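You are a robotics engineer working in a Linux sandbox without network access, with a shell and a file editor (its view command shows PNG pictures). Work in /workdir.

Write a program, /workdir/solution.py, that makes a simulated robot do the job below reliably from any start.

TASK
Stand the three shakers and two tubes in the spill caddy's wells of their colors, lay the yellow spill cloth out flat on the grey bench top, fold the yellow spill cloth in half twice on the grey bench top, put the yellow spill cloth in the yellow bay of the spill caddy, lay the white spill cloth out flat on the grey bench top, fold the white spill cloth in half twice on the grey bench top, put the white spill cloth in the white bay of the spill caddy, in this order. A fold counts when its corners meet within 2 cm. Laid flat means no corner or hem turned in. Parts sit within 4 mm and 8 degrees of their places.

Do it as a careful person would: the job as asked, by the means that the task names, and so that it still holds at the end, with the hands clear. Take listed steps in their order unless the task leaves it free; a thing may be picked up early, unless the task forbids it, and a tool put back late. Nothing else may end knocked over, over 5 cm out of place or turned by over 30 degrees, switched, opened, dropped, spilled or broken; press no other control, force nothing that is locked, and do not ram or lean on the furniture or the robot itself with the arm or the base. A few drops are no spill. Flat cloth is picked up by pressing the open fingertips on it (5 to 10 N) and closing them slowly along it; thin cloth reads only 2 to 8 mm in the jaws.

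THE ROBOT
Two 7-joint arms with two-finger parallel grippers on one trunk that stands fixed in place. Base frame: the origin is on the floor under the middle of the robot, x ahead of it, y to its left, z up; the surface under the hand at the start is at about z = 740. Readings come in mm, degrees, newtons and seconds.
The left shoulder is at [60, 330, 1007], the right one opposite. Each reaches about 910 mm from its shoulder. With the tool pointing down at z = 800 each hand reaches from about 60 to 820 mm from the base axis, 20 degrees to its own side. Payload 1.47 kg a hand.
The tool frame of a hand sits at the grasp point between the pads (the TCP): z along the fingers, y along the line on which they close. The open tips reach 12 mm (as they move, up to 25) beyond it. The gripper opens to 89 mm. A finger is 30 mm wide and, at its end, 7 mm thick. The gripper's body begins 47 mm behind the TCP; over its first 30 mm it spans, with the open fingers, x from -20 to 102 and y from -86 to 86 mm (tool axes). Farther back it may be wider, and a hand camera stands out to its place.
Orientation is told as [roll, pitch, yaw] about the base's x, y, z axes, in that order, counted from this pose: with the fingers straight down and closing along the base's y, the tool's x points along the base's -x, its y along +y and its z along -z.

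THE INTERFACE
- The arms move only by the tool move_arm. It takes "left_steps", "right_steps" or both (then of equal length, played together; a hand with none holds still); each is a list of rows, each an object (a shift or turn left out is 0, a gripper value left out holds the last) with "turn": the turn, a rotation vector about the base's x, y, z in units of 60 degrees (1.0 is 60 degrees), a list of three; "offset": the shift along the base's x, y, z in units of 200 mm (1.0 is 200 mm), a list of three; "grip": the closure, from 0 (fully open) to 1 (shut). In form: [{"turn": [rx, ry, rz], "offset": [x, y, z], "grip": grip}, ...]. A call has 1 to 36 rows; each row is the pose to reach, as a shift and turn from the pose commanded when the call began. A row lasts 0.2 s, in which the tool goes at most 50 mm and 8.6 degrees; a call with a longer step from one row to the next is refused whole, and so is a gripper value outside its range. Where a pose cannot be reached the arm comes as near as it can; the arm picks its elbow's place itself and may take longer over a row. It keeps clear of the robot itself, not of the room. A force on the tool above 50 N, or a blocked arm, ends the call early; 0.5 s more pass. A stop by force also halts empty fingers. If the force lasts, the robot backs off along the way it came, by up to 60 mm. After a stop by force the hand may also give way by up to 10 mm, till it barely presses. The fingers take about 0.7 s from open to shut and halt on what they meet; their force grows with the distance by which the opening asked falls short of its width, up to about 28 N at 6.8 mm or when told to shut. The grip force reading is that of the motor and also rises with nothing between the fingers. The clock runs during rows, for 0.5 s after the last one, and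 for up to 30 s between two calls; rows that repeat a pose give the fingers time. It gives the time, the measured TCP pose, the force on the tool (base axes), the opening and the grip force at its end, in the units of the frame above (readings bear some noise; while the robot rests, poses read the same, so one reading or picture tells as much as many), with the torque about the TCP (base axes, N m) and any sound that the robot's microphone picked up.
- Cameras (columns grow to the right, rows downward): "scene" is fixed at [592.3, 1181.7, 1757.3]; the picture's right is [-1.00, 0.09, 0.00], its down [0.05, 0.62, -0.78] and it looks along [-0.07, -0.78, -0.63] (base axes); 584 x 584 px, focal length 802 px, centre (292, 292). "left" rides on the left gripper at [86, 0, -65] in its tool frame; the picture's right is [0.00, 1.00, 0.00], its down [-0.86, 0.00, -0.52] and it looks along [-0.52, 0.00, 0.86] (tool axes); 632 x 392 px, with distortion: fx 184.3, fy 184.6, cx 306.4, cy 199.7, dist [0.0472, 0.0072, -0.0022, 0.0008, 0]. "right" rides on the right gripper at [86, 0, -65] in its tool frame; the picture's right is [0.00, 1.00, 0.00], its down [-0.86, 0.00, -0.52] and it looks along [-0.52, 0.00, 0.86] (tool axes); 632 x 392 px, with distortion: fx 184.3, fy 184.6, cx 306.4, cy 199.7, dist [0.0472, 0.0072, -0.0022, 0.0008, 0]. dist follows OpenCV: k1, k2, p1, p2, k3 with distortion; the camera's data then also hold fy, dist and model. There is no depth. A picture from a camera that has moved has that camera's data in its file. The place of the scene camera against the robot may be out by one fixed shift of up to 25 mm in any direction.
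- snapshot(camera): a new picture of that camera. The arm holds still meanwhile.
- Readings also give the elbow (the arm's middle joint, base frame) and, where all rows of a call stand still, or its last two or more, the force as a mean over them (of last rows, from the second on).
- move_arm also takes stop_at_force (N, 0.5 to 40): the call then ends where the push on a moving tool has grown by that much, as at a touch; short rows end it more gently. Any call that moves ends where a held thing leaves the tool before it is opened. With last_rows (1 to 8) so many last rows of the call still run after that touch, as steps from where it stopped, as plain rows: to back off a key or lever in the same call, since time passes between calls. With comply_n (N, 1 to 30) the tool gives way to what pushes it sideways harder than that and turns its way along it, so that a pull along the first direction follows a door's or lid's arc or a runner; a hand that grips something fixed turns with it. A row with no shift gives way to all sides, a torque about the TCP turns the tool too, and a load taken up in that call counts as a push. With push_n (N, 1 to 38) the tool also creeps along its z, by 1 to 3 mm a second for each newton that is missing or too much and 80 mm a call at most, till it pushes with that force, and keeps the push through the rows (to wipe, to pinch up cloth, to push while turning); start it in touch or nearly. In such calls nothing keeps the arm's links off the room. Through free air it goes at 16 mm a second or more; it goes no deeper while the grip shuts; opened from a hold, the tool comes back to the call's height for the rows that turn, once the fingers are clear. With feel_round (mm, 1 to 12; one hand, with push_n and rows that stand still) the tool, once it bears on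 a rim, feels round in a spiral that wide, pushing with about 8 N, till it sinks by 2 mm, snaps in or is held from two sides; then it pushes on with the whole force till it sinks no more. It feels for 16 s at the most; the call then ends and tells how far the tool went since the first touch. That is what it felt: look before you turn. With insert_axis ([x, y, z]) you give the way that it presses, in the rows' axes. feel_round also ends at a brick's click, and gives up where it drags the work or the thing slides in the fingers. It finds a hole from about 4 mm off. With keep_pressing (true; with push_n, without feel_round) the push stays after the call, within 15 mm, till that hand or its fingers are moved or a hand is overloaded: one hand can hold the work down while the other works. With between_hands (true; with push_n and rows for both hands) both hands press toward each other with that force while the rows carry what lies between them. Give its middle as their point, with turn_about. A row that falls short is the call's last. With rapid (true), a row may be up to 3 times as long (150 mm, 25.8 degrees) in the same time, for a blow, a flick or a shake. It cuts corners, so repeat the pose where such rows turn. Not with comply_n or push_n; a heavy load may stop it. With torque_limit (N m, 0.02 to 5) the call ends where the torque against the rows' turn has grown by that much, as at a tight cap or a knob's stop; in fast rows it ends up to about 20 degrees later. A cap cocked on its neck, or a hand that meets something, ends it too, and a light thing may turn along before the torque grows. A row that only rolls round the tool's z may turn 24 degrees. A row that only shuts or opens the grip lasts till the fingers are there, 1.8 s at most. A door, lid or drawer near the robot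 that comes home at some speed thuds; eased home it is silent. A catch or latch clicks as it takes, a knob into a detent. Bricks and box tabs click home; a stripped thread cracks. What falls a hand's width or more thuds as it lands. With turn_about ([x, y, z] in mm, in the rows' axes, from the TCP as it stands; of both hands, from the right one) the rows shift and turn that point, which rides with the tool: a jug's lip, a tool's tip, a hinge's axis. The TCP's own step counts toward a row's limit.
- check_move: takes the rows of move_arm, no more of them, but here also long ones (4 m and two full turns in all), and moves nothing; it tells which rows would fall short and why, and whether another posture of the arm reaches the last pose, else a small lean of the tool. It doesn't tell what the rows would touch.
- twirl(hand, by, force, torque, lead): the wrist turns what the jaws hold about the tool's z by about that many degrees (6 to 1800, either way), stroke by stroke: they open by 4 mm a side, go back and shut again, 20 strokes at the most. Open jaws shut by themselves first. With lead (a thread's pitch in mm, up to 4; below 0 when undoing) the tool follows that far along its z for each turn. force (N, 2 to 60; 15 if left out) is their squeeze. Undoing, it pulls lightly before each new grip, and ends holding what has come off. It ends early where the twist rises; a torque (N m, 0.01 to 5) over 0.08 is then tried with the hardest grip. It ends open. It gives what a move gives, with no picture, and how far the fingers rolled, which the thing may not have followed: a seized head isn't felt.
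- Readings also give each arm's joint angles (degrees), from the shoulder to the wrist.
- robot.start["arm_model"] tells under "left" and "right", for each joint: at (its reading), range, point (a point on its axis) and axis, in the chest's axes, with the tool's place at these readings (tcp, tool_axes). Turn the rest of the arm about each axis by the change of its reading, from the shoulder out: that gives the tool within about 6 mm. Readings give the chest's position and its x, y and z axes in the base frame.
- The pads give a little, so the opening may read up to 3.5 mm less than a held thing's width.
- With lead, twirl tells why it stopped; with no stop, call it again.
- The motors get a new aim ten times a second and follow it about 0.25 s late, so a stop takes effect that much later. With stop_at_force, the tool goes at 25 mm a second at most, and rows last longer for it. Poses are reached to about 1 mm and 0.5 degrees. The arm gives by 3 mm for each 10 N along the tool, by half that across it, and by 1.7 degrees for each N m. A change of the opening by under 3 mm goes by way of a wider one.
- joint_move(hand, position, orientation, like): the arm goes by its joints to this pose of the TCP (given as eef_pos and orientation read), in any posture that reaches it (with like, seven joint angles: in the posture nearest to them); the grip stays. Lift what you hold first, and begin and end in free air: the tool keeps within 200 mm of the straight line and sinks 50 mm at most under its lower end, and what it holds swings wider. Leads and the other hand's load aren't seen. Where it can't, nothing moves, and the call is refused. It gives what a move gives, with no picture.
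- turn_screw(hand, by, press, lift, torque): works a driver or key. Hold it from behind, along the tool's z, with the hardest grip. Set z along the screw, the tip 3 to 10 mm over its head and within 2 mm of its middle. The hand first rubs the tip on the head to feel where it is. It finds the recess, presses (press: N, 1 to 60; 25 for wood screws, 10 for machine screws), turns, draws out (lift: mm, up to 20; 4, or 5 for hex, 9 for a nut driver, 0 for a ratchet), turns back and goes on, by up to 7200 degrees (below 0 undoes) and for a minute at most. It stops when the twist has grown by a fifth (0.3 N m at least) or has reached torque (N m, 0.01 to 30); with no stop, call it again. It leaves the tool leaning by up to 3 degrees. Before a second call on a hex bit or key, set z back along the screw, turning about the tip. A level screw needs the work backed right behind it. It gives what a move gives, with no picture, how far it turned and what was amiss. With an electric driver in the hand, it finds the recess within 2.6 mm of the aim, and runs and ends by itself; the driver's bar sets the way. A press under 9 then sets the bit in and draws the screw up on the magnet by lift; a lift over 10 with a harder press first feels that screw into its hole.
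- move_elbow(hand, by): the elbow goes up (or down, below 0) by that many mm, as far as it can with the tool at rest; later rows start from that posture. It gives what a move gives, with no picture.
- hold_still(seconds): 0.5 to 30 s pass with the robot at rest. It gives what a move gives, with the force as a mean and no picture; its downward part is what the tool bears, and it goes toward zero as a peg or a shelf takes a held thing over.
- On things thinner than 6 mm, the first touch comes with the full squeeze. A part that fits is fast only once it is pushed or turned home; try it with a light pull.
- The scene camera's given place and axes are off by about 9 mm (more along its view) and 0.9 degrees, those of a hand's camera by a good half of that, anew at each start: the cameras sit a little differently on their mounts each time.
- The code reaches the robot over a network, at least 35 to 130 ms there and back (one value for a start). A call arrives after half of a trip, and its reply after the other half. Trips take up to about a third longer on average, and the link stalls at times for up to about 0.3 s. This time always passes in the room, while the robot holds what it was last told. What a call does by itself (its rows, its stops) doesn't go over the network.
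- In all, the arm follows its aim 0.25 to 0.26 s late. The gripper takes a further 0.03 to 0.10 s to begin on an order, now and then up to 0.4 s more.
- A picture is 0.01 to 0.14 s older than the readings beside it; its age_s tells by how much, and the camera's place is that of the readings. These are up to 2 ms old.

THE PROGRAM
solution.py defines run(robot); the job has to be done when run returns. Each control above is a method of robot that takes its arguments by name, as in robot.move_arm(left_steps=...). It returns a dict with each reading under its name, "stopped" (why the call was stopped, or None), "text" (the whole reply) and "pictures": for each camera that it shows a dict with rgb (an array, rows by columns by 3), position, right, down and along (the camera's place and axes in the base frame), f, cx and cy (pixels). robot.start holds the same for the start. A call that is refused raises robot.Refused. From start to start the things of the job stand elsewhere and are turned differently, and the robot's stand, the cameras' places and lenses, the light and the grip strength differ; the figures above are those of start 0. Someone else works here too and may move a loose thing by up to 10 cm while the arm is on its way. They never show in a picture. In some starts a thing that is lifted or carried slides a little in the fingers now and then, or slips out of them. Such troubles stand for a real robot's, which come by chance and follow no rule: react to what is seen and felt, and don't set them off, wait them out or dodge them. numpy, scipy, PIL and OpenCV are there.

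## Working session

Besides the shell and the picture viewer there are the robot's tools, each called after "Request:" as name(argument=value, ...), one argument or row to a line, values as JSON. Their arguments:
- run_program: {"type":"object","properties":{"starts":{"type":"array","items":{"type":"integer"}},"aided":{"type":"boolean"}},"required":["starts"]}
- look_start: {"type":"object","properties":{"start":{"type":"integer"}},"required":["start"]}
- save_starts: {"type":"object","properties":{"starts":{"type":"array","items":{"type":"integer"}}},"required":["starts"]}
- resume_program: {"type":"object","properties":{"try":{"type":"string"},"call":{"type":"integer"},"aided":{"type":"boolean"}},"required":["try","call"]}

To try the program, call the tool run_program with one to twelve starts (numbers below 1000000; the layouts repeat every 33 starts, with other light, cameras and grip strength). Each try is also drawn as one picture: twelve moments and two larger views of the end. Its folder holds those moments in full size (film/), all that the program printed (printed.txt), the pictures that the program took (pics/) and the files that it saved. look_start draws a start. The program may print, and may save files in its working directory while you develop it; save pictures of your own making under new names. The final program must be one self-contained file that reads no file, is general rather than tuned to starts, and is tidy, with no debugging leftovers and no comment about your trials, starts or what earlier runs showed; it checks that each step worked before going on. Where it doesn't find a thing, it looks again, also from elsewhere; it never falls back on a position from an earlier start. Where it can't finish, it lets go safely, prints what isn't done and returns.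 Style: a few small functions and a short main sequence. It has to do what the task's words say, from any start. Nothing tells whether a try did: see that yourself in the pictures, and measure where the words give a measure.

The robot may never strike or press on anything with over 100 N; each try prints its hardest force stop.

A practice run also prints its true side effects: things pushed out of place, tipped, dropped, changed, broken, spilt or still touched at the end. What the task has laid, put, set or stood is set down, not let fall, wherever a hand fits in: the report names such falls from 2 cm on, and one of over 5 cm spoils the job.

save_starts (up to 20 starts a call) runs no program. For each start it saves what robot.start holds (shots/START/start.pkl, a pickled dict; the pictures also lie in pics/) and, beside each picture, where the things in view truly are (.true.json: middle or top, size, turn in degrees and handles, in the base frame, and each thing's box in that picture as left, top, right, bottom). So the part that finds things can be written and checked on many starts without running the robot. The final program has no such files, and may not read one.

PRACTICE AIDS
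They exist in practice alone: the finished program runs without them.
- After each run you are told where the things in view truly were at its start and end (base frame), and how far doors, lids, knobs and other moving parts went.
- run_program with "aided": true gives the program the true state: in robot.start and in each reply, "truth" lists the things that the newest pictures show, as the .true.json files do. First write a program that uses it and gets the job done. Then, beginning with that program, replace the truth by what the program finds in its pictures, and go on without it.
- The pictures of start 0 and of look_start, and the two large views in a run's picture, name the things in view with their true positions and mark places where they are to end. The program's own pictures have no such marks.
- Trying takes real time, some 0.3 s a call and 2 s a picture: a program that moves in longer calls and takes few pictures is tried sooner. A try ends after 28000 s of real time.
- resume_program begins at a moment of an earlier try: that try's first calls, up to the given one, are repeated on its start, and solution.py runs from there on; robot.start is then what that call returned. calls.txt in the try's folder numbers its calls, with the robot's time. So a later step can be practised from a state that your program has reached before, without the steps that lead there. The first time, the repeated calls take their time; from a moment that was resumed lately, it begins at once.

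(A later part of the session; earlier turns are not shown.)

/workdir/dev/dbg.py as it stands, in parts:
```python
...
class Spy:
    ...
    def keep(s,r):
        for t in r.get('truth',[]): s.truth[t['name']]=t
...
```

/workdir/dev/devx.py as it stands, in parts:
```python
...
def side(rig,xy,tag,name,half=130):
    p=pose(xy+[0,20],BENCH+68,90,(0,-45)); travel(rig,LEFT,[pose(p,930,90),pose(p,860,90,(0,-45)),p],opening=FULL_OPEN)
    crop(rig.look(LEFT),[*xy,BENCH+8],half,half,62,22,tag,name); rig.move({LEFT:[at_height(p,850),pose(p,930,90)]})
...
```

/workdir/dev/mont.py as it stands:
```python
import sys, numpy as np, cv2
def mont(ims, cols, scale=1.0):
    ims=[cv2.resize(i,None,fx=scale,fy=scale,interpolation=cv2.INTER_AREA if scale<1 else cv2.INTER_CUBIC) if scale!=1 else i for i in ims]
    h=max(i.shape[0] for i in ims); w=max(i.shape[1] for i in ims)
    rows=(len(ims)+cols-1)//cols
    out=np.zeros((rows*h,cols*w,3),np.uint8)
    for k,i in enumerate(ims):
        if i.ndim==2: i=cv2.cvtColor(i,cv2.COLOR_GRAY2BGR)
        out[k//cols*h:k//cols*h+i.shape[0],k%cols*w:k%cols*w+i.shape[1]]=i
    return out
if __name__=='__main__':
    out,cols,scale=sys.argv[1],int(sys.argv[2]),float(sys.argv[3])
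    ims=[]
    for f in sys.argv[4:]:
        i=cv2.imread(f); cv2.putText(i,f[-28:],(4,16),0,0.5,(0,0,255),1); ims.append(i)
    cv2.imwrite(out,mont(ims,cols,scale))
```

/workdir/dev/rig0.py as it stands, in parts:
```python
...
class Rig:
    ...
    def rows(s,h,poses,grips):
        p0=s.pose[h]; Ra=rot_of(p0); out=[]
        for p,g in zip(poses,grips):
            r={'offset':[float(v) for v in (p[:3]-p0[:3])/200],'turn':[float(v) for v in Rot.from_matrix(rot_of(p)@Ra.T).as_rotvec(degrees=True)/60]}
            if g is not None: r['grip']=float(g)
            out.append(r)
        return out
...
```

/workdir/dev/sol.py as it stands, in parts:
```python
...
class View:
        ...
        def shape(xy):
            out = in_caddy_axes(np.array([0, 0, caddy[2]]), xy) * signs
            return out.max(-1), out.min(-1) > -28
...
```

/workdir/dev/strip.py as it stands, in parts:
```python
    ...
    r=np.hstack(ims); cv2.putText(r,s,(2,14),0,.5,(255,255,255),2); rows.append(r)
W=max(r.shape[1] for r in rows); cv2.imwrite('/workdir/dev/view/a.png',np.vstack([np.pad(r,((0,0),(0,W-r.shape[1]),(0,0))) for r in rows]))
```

```bash
cd /workdir; cat > dev/rows.py <<'E'
"""rows.py run scale start:first-last ... : s_ pictures side by side, one row each"""
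import sys,glob,cv2,numpy as np
run,scale=sys.argv[1],float(sys.argv[2]); rows=[]
for a in sys.argv[3:]:
    ims=[]
    for part in a.split('+'):
        s,r=part.split(':'); idx=[k for q in r.split(',') for k in range(int(q.split('-')[0]),int(q.split('-')[-1])+1)]
        ims+=[cv2.imread(f) for k in idx for f in glob.glob(f'/workdir/runs/{run}_start{s}/s_{k:02d}_*.png')]
    ims=[cv2.resize(i,None,fx=scale,fy=scale,interpolation=cv2.INTER_CUBIC) for i in ims]; H=max(i.shape[0] for i in ims)
    r=np.hstack([np.pad(i,((0,H-i.shape[0]),(0,2),(0,0))) for i in ims]); cv2.putText(r,a,(2,H-5),0,.5,(255,255,255),1); rows.append(r)
W=max(r.shape[1] for r in rows); cv2.imwrite('/workdir/dev/view/a.png',np.vstack([np.pad(r,((0,2),(0,W-r.shape[1]),(0,0))) for r in rows]))
E
python3 dev/rows.py 019 1.5 144:0-5 140:0-5 142:0-5 146:0-5 139:0-5
```

```text
(no output)
```

View /workdir/dev/view/a.png

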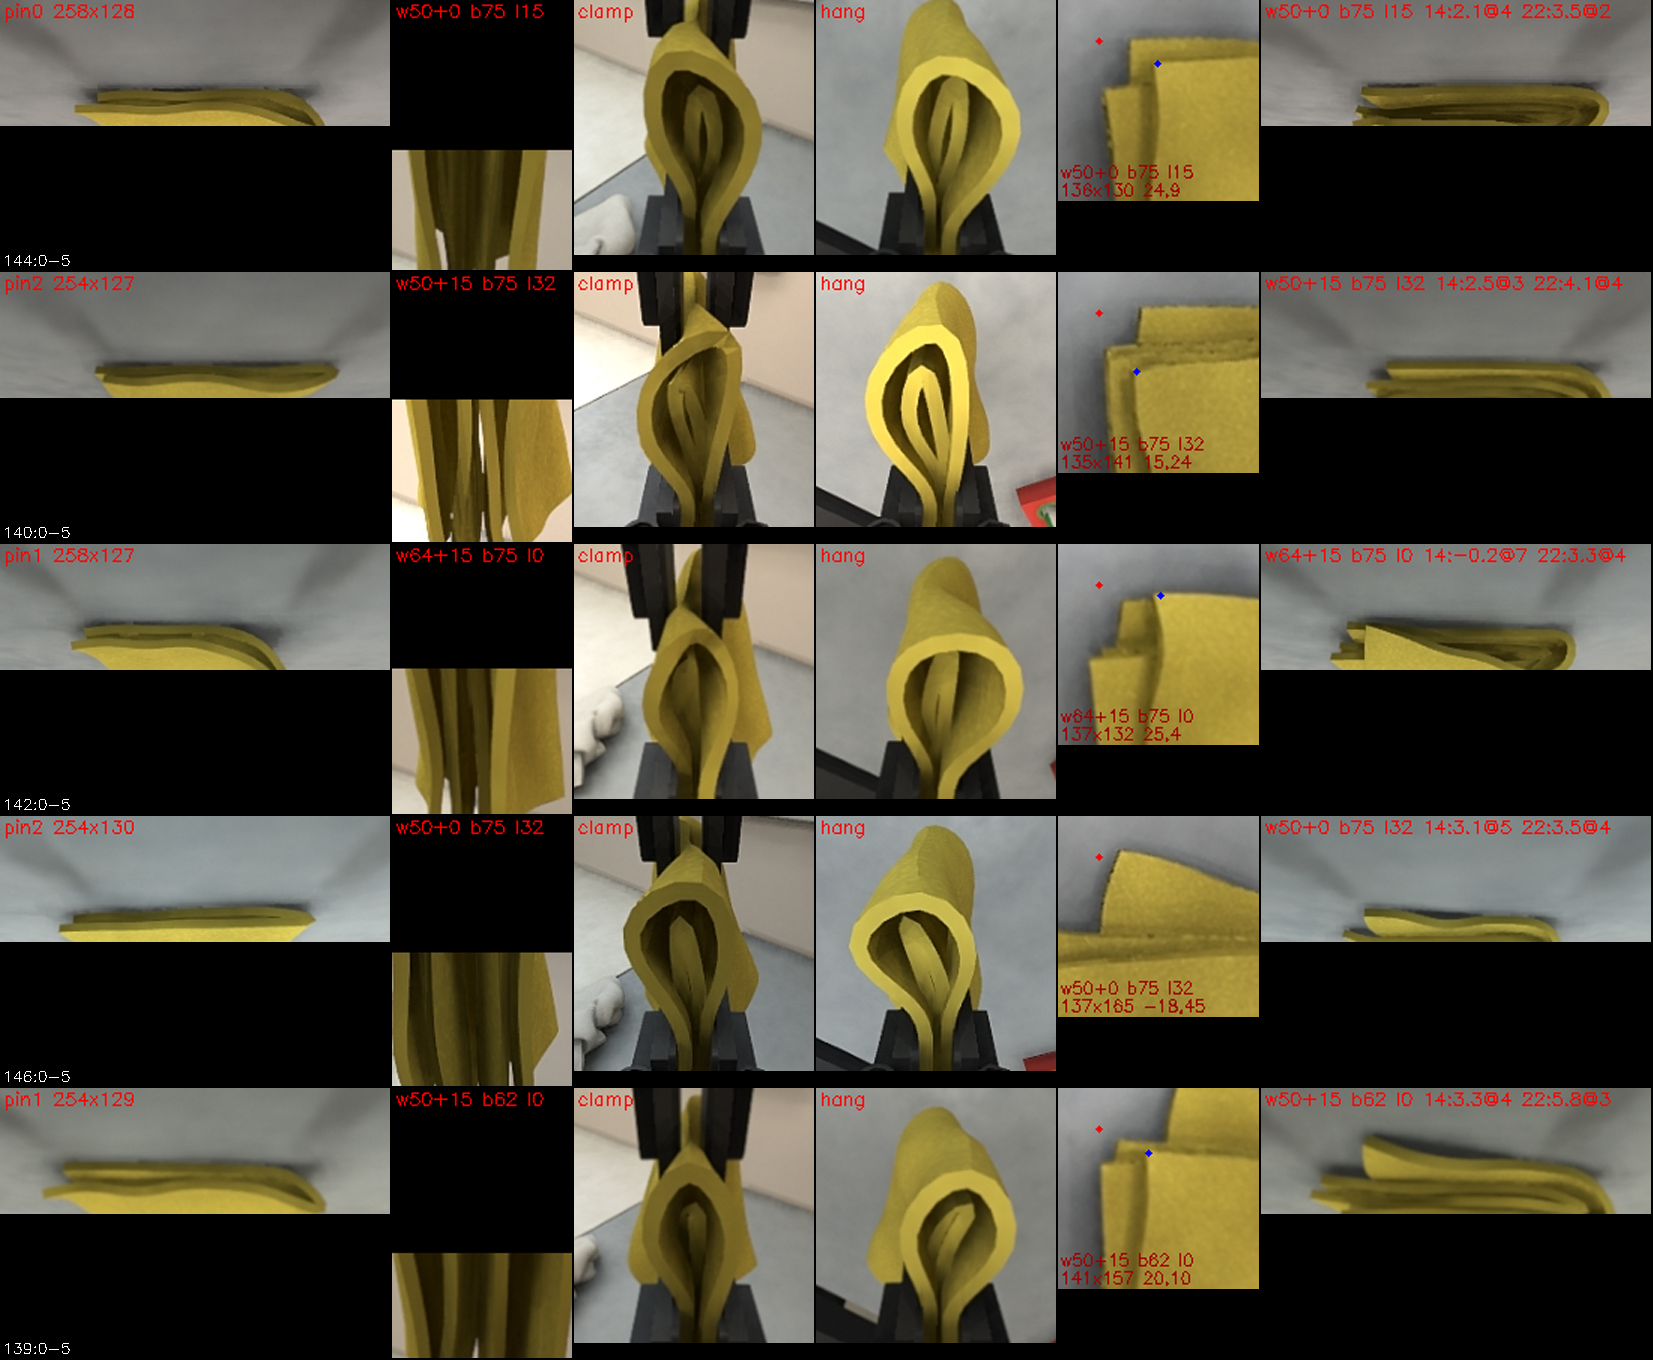

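```bash
cd /workdir; python3 - <<'E'
import glob,cv2,sys,re; sys.path.insert(0,'dev')
from mont import mont
ims=[]
for f in sorted(glob.glob('runs/019_*/s_*_strip.png')):
    i=cv2.imread(f); t=i[:14].copy(); i=i[::-1,::-1].copy(); i[-14:]=t; ims.append((cv2.resize(i[:50],None,fx=1,fy=1),t))
import numpy as np
out=[np.vstack(p)[:,:] for p in ims]
cv2.imwrite('dev/view/b.png',mont(out,4,1.6))
E
python3 dev/rows.py 019 1.3 144:7-16 140:7-16 142:7-16 139:7-16 138:15-23
```

```text
(no output)
```

View /workdir/dev/view/b.png

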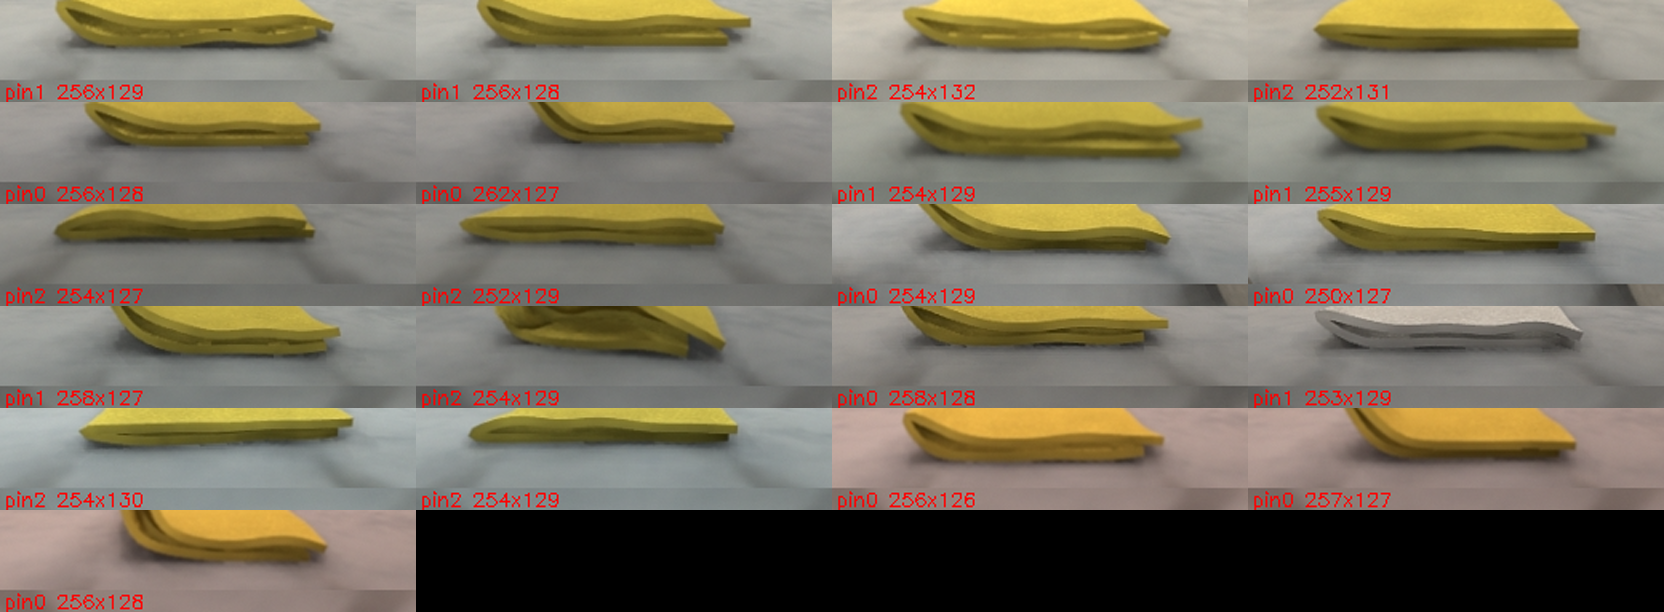

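View /workdir/dev/view/a.png

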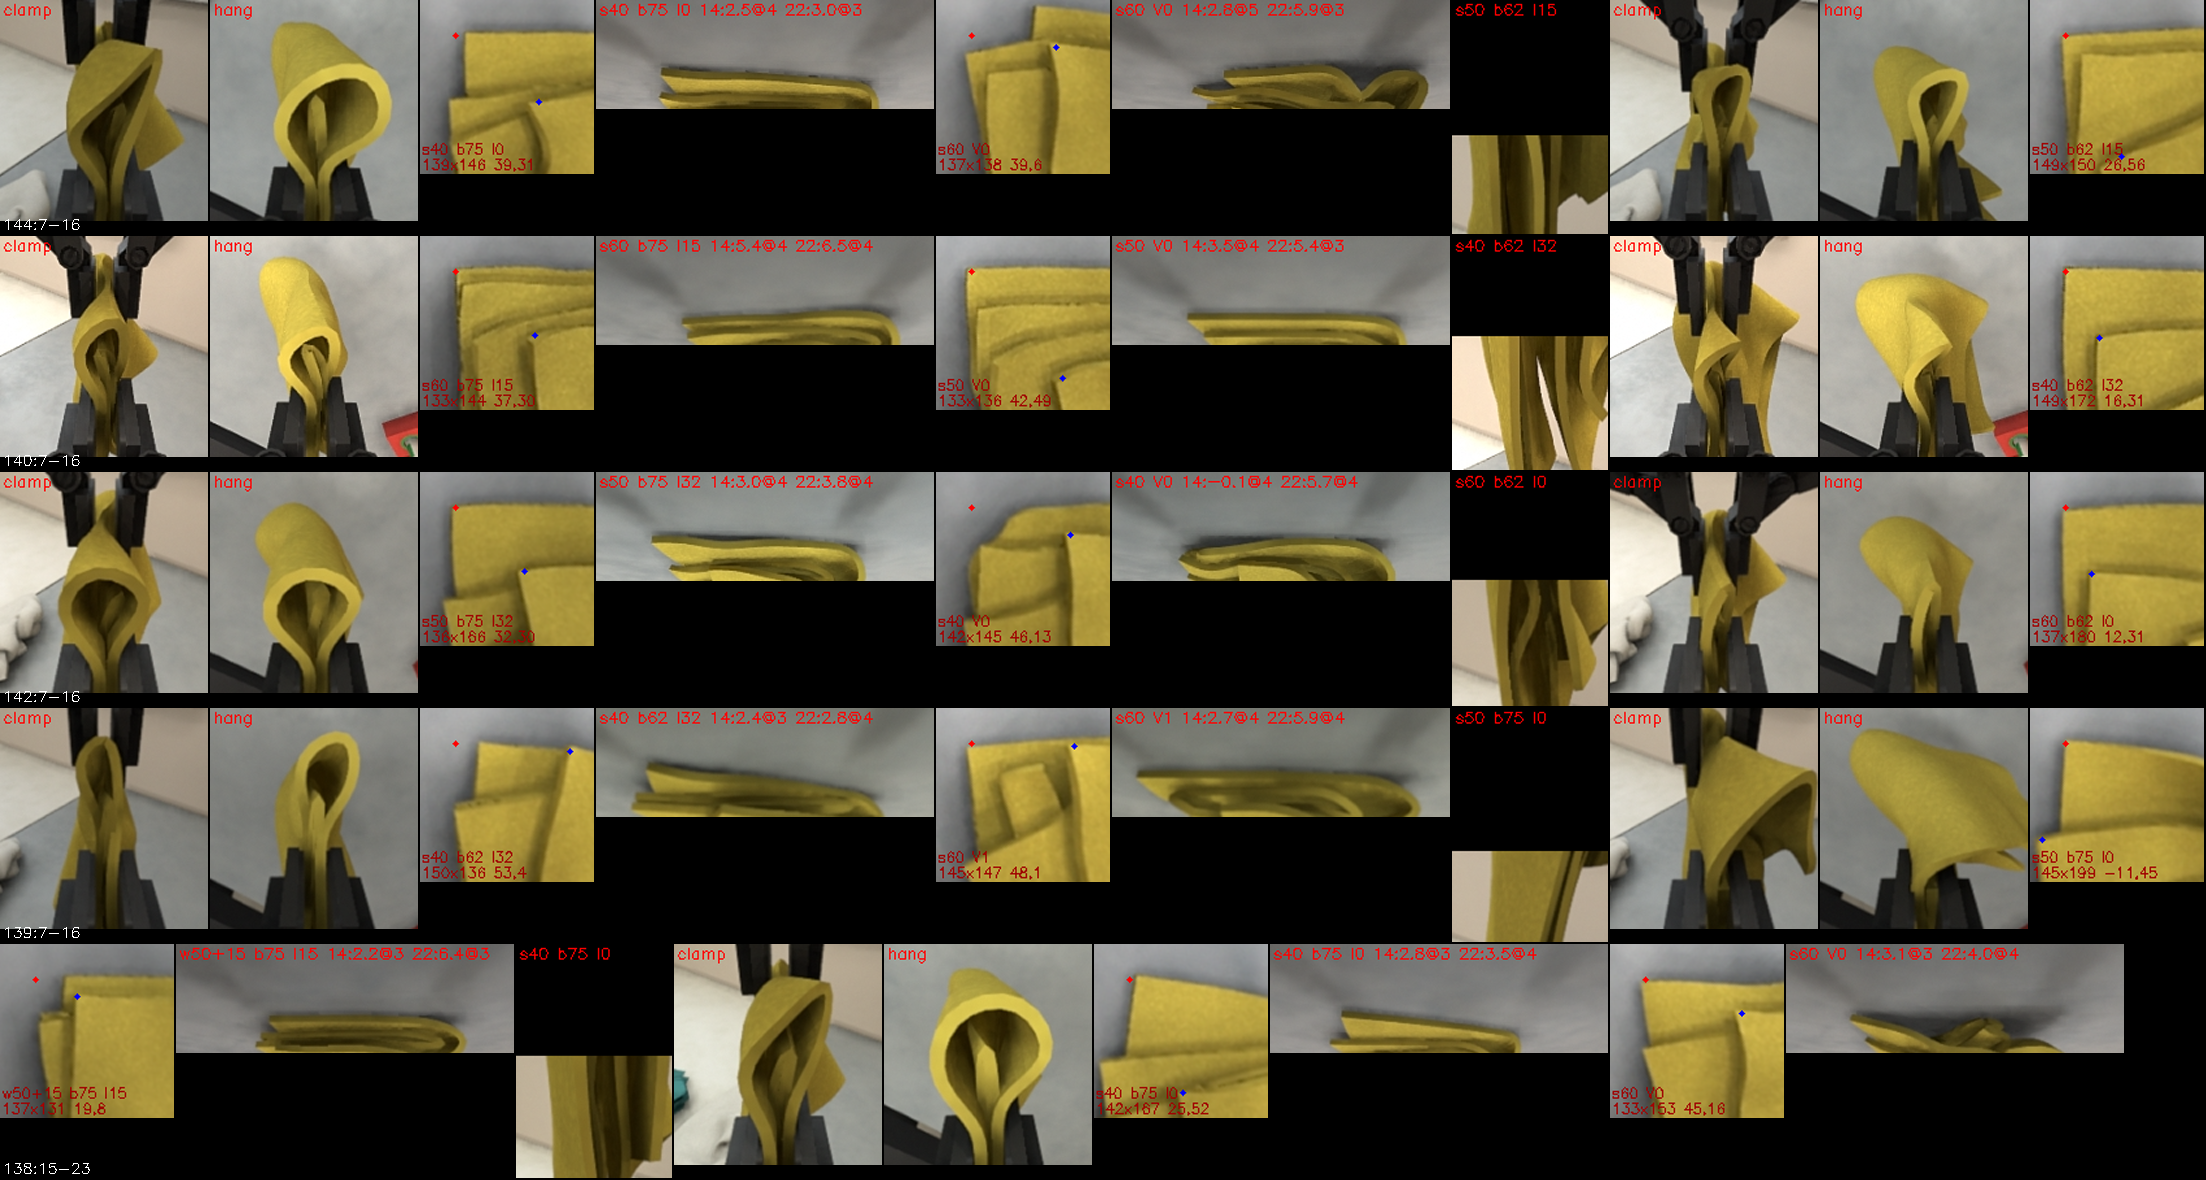

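```bash
cd /workdir
for s in $(seq 124 135); do echo "== $s"; grep -h "^PACK\|^SHEAR\|^TOUCH" runs/016_start$s/log.txt | sed 's/PACK //;s/size //;s/yellow/Y/;s/white/W/;s/\.[0-9]//g;s/[0-9]*@[0-9]\///g' | tr '\n' '|'; echo; done
```

```text
== 124
4 Y fold4 146 127 lag 53 37|TOUCH 14:4@4 22:7@3|6 Y crease58+10 134 127 lag 30 15|8 Y crease45+22 134 128 lag 23 9|TOUCH 14:6@3 22:8@2|13 Y fold5 141 130 lag 54 20|TOUCH 14:4@4 22:5@2|15 Y crease45+0 140 130 lag 40 13|17 Y end48+25 138 129 lag 27 15|24 W fold0 137 127 lag 30 12|26 W pull 133 128 lag 42 8|28 W slide 129 129 lag 36 8|TOUCH 14:4@3 22:6@4|30 W crease32+0 133 126 lag 12 16|TOUCH 14:5@4 22:7@4|32 W crease58+10 130 128 lag 12 26|
== 125
4 Y fold5 136 132 lag 42 17|6 Y pull 135 134 lag 43 15|8 Y slide 135 137 lag 41 15|TOUCH 14:4@4 22:6@4|10 Y crease32+30 139 133 lag 43 12|12 Y crease32+0 142 130 lag 53 6|17 Y fold0 134 126 lag 29 20|19 Y slide 133 130 lag 30 11|21 Y pull 137 131 lag 54 10|TOUCH 14:4@3 22:5@4|23 Y crease45+22 144 136 lag 39 8|25 Y hem45+30 142 129 lag 32 18|32 W fold1 132 127 lag 47 14|TOUCH 14:4@2 22:6@4|34 W end48+25 143 129 lag 48 12|36 W crease32+30 151 128 lag -17 -17|TOUCH 14:3@4 22:3@3|
== 126
4 Y fold0 131 128 lag 30 9|6 Y slide 130 128 lag 27 5|8 Y pull 133 128 lag 29 5|TOUCH 14:7@4 22:10@2|10 Y crease45+0 150 129 lag 36 3|12 Y end48+25 146 128 lag 38 32|
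== 127
4 Y fold1 136 130 lag 36 18|6 Y slide 135 131 lag 32 15|8 Y pull 135 128 lag 40 11|TOUCH 14:0@5 22:2@5|10 Y crease45+22 140 134 lag 50 0|12 Y hem45+30 145 136 lag 56 6|SHEAR|20 Y fold3 252 126 lag 4 6|SHEAR|30 W fold3 128 129 lag 33 12|32 W slide 128 125 lag 36 14|34 W pull 129 127 lag 27 5|TOUCH 14:2@3 22:5@4|36 W crease58+10 131 125 lag 26 6|38 W crease45+22 133 125 lag 24 8|
== 128
4 Y fold2 135 133 lag 56 23|TOUCH 14:3@4 22:5@4|6 Y crease32+0 139 133 lag 45 3|8 Y crease58+10 132 129 lag 22 9|TOUCH 14:5@4 22:9@3|13 Y fold3 133 130 lag 38 17|15 Y pull 137 128 lag 44 12|17 Y slide 136 130 lag 38 9|TOUCH 14:6@4 22:8@2|19 Y hem45+30 134 128 lag 38 6|21 Y crease45+0 145 131 lag 42 5|SHEAR|31 W fold4 133 128 lag 43 11|33 W slide 136 126 lag 40 10|35 W pull 134 125 lag 48 5|TOUCH 14:4@4 22:5@4|37 W crease32+30 139 128 lag 43 3|39 W crease32+0 139 133 lag 40 3|44 W fold5 143 132 lag -17 -17|TOUCH 14:4@3 22:6@2|46 W crease45+22 143 135 lag 53 18|48 W hem45+30 148 126 lag -17 -17|TOUCH 14:3@4 22:4@3|
== 129

== 130
4 Y fold4 131 131 lag 34 14|6 Y pull 131 134 lag 33 7|8 Y slide 129 132 lag 24 3|TOUCH 14:5@2 22:6@2|10 Y hem45+30 150 126 lag 14 8|TOUCH 14:4@4 22:6@5|12 Y crease45+0 146 129 lag 2 7|TOUCH 14:4@4 22:6@3|17 Y fold5 144 126 lag 45 6|TOUCH 14:6@3 22:9@3|19 Y crease32+30 141 142 lag 46 -14|21 Y crease32+0 147 143 lag 56 -4|SHEAR|31 W fold0 127 127 lag 27 8|33 W pull 130 127 lag 30 5|35 W slide 130 128 lag 30 5|TOUCH 14:7@3 22:10@3|37 W crease45+22 133 130 lag 29 4|39 W hem45+30 132 131 lag 22 2|TOUCH 14:-0@-0/-0@4 22:5@3|44 W fold1 148 127 lag 6 0|TOUCH 14:4@2 22:6@3|46 W end48+25 149 145 lag 42 9|48 W crease32+30 150 142 lag 9 8|TOUCH 14:3@4 22:6@3|
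== 131
4 Y fold5 131 134 lag 44 4|6 Y pull 137 136 lag 50 -1|TOUCH 14:4@4 22:5@3|8 Y crease58+10 138 132 lag 41 2|10 Y crease45+22 139 130 lag 41 3|15 Y fold0 137 129 lag -17 -17|TOUCH 14:5@3 22:7@3|17 Y crease45+0 139 130 lag 45 2|19 Y end48+25 137 131 lag 48 8|SHEAR|29 W fold1 173 156 lag 12 12|
== 132
4 Y fold0 133 130 lag 32 14|6 Y slide 128 131 lag 24 8|8 Y pull 130 130 lag 25 7|TOUCH 14:6@2 22:10@3|10 Y crease32+30 129 131 lag 23 3|TOUCH 14:5@3 22:9@4|12 Y crease32+0 136 131 lag 28 2|SHEAR|20 Y fold1 150 132 lag 4 0|TOUCH 14:5@4 22:6@4|22 Y crease45+22 152 131 lag 36 14|24 Y hem45+30 150 130 lag 36 10|31 W fold2 132 128 lag 23 12|33 W slide 133 128 lag 24 11|35 W pull 130 131 lag 24 17|TOUCH 14:4@2 22:8@4|37 W end48+25 136 132 lag 21 6|TOUCH 14:4@4 22:8@3|39 W crease32+30 136 126 lag 27 6|
== 133
4 Y fold1 138 130 lag 42 8|6 Y slide 136 130 lag 35 5|8 Y pull 142 132 lag 54 0|TOUCH 14:4@3 22:5@4|10 Y crease45+0 141 130 lag 43 5|12 Y end48+25 136 133 lag 29 5|SHEAR|20 Y fold2 149 124 lag -17 -17|TOUCH 14:2@2 22:3@3|22 Y crease32+0 150 135 lag 53 -1|24 Y crease58+10 150 130 lag -17 -17|TOUCH 14:--0@5 22:4@3|31 W fold3 132 131 lag 44 19|33 W slide 138 131 lag 40 17|35 W pull 137 127 lag 55 11|TOUCH 14:3@4 22:5@4|37 W hem45+30 151 131 lag 44 -6|39 W crease45+0 159 128 lag 48 -10|
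== 134
4 Y fold2 142 126 lag 50 17|TOUCH 14:6@4 22:8@2|6 Y crease45+22 145 129 lag -17 -17|TOUCH 14:6@4 22:9@4|8 Y hem45+30 152 131 lag 10 6|TOUCH 14:6@3 22:8@2|
== 135
4 Y fold3 147 129 lag 52 16|TOUCH 14:4@4 22:6@3|6 Y crease32+0 143 128 lag 51 6|8 Y crease58+10 150 126 lag -17 -17|TOUCH 14:3@3 22:4@3|SHEAR|16 Y fold4 135 130 lag -17 -17|TOUCH 14:4@3 22:6@3|18 Y hem45+30 138 133 lag 53 1|20 Y crease45+0 137 131 lag 38 8|27 W fold5 134 129 lag 40 15|29 W pull 140 129 lag 56 10|TOUCH 14:4@3 22:5@3|31 W crease32+30 144 129 lag 52 -0|33 W crease32+0 142 130 lag 45 0|38 W fold0 131 130 lag 24 20|40 W slide 132 130 lag 24 12|42 W pull 133 131 lag 27 14|TOUCH 14:5@4 22:7@4|44 W crease45+22 135 130 lag 13 17|TOUCH 14:4@3 22:7@2|46 W hem45+30 152 151 lag 11 3|TOUCH 14:6@3 22:9@3|
```

```bash
cd /workdir; ls; ls dev dev/parts dev/parts_016; wc -l dev/parts/*.py
```

```text
dev
pics
runs
shots
solution.py
start0
dev:
70_cloth_run014.py.txt
__pycache__
build.sh
cl0.py
dbg.py
devx.py
lab016.py
lab017.py
lab019.py
lg.sh
mock.py
mont.py
off.py
parts
parts_015
parts_016
rig0.py
rows.py
sim
sol.py
strip.py
t1.py
t10.py
t11.py
t12.py
t13.py
t14.py
t15.py
t16.py
t17.py
t18.py
t19.py
t2.py
t3.py
t4.py
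t5.py
t6.py
t7.py
t8.py
t9.py
view

dev/parts:
10_core.py
20_view.py
30_find.py
40_room.py
50_bottles.py
60_outline.py
70_cloth.py
80_fold.py

dev/parts_016:
10_core.py
20_view.py
30_find.py
40_room.py
50_bottles.py
60_outline.py
70_cloth.py
80_fold.py
  211 dev/parts/10_core.py
  159 dev/parts/20_view.py
  188 dev/parts/30_find.py
  162 dev/parts/40_room.py
  250 dev/parts/50_bottles.py
  112 dev/parts/60_outline.py
  248 dev/parts/70_cloth.py
  213 dev/parts/80_fold.py
 1543 total
```

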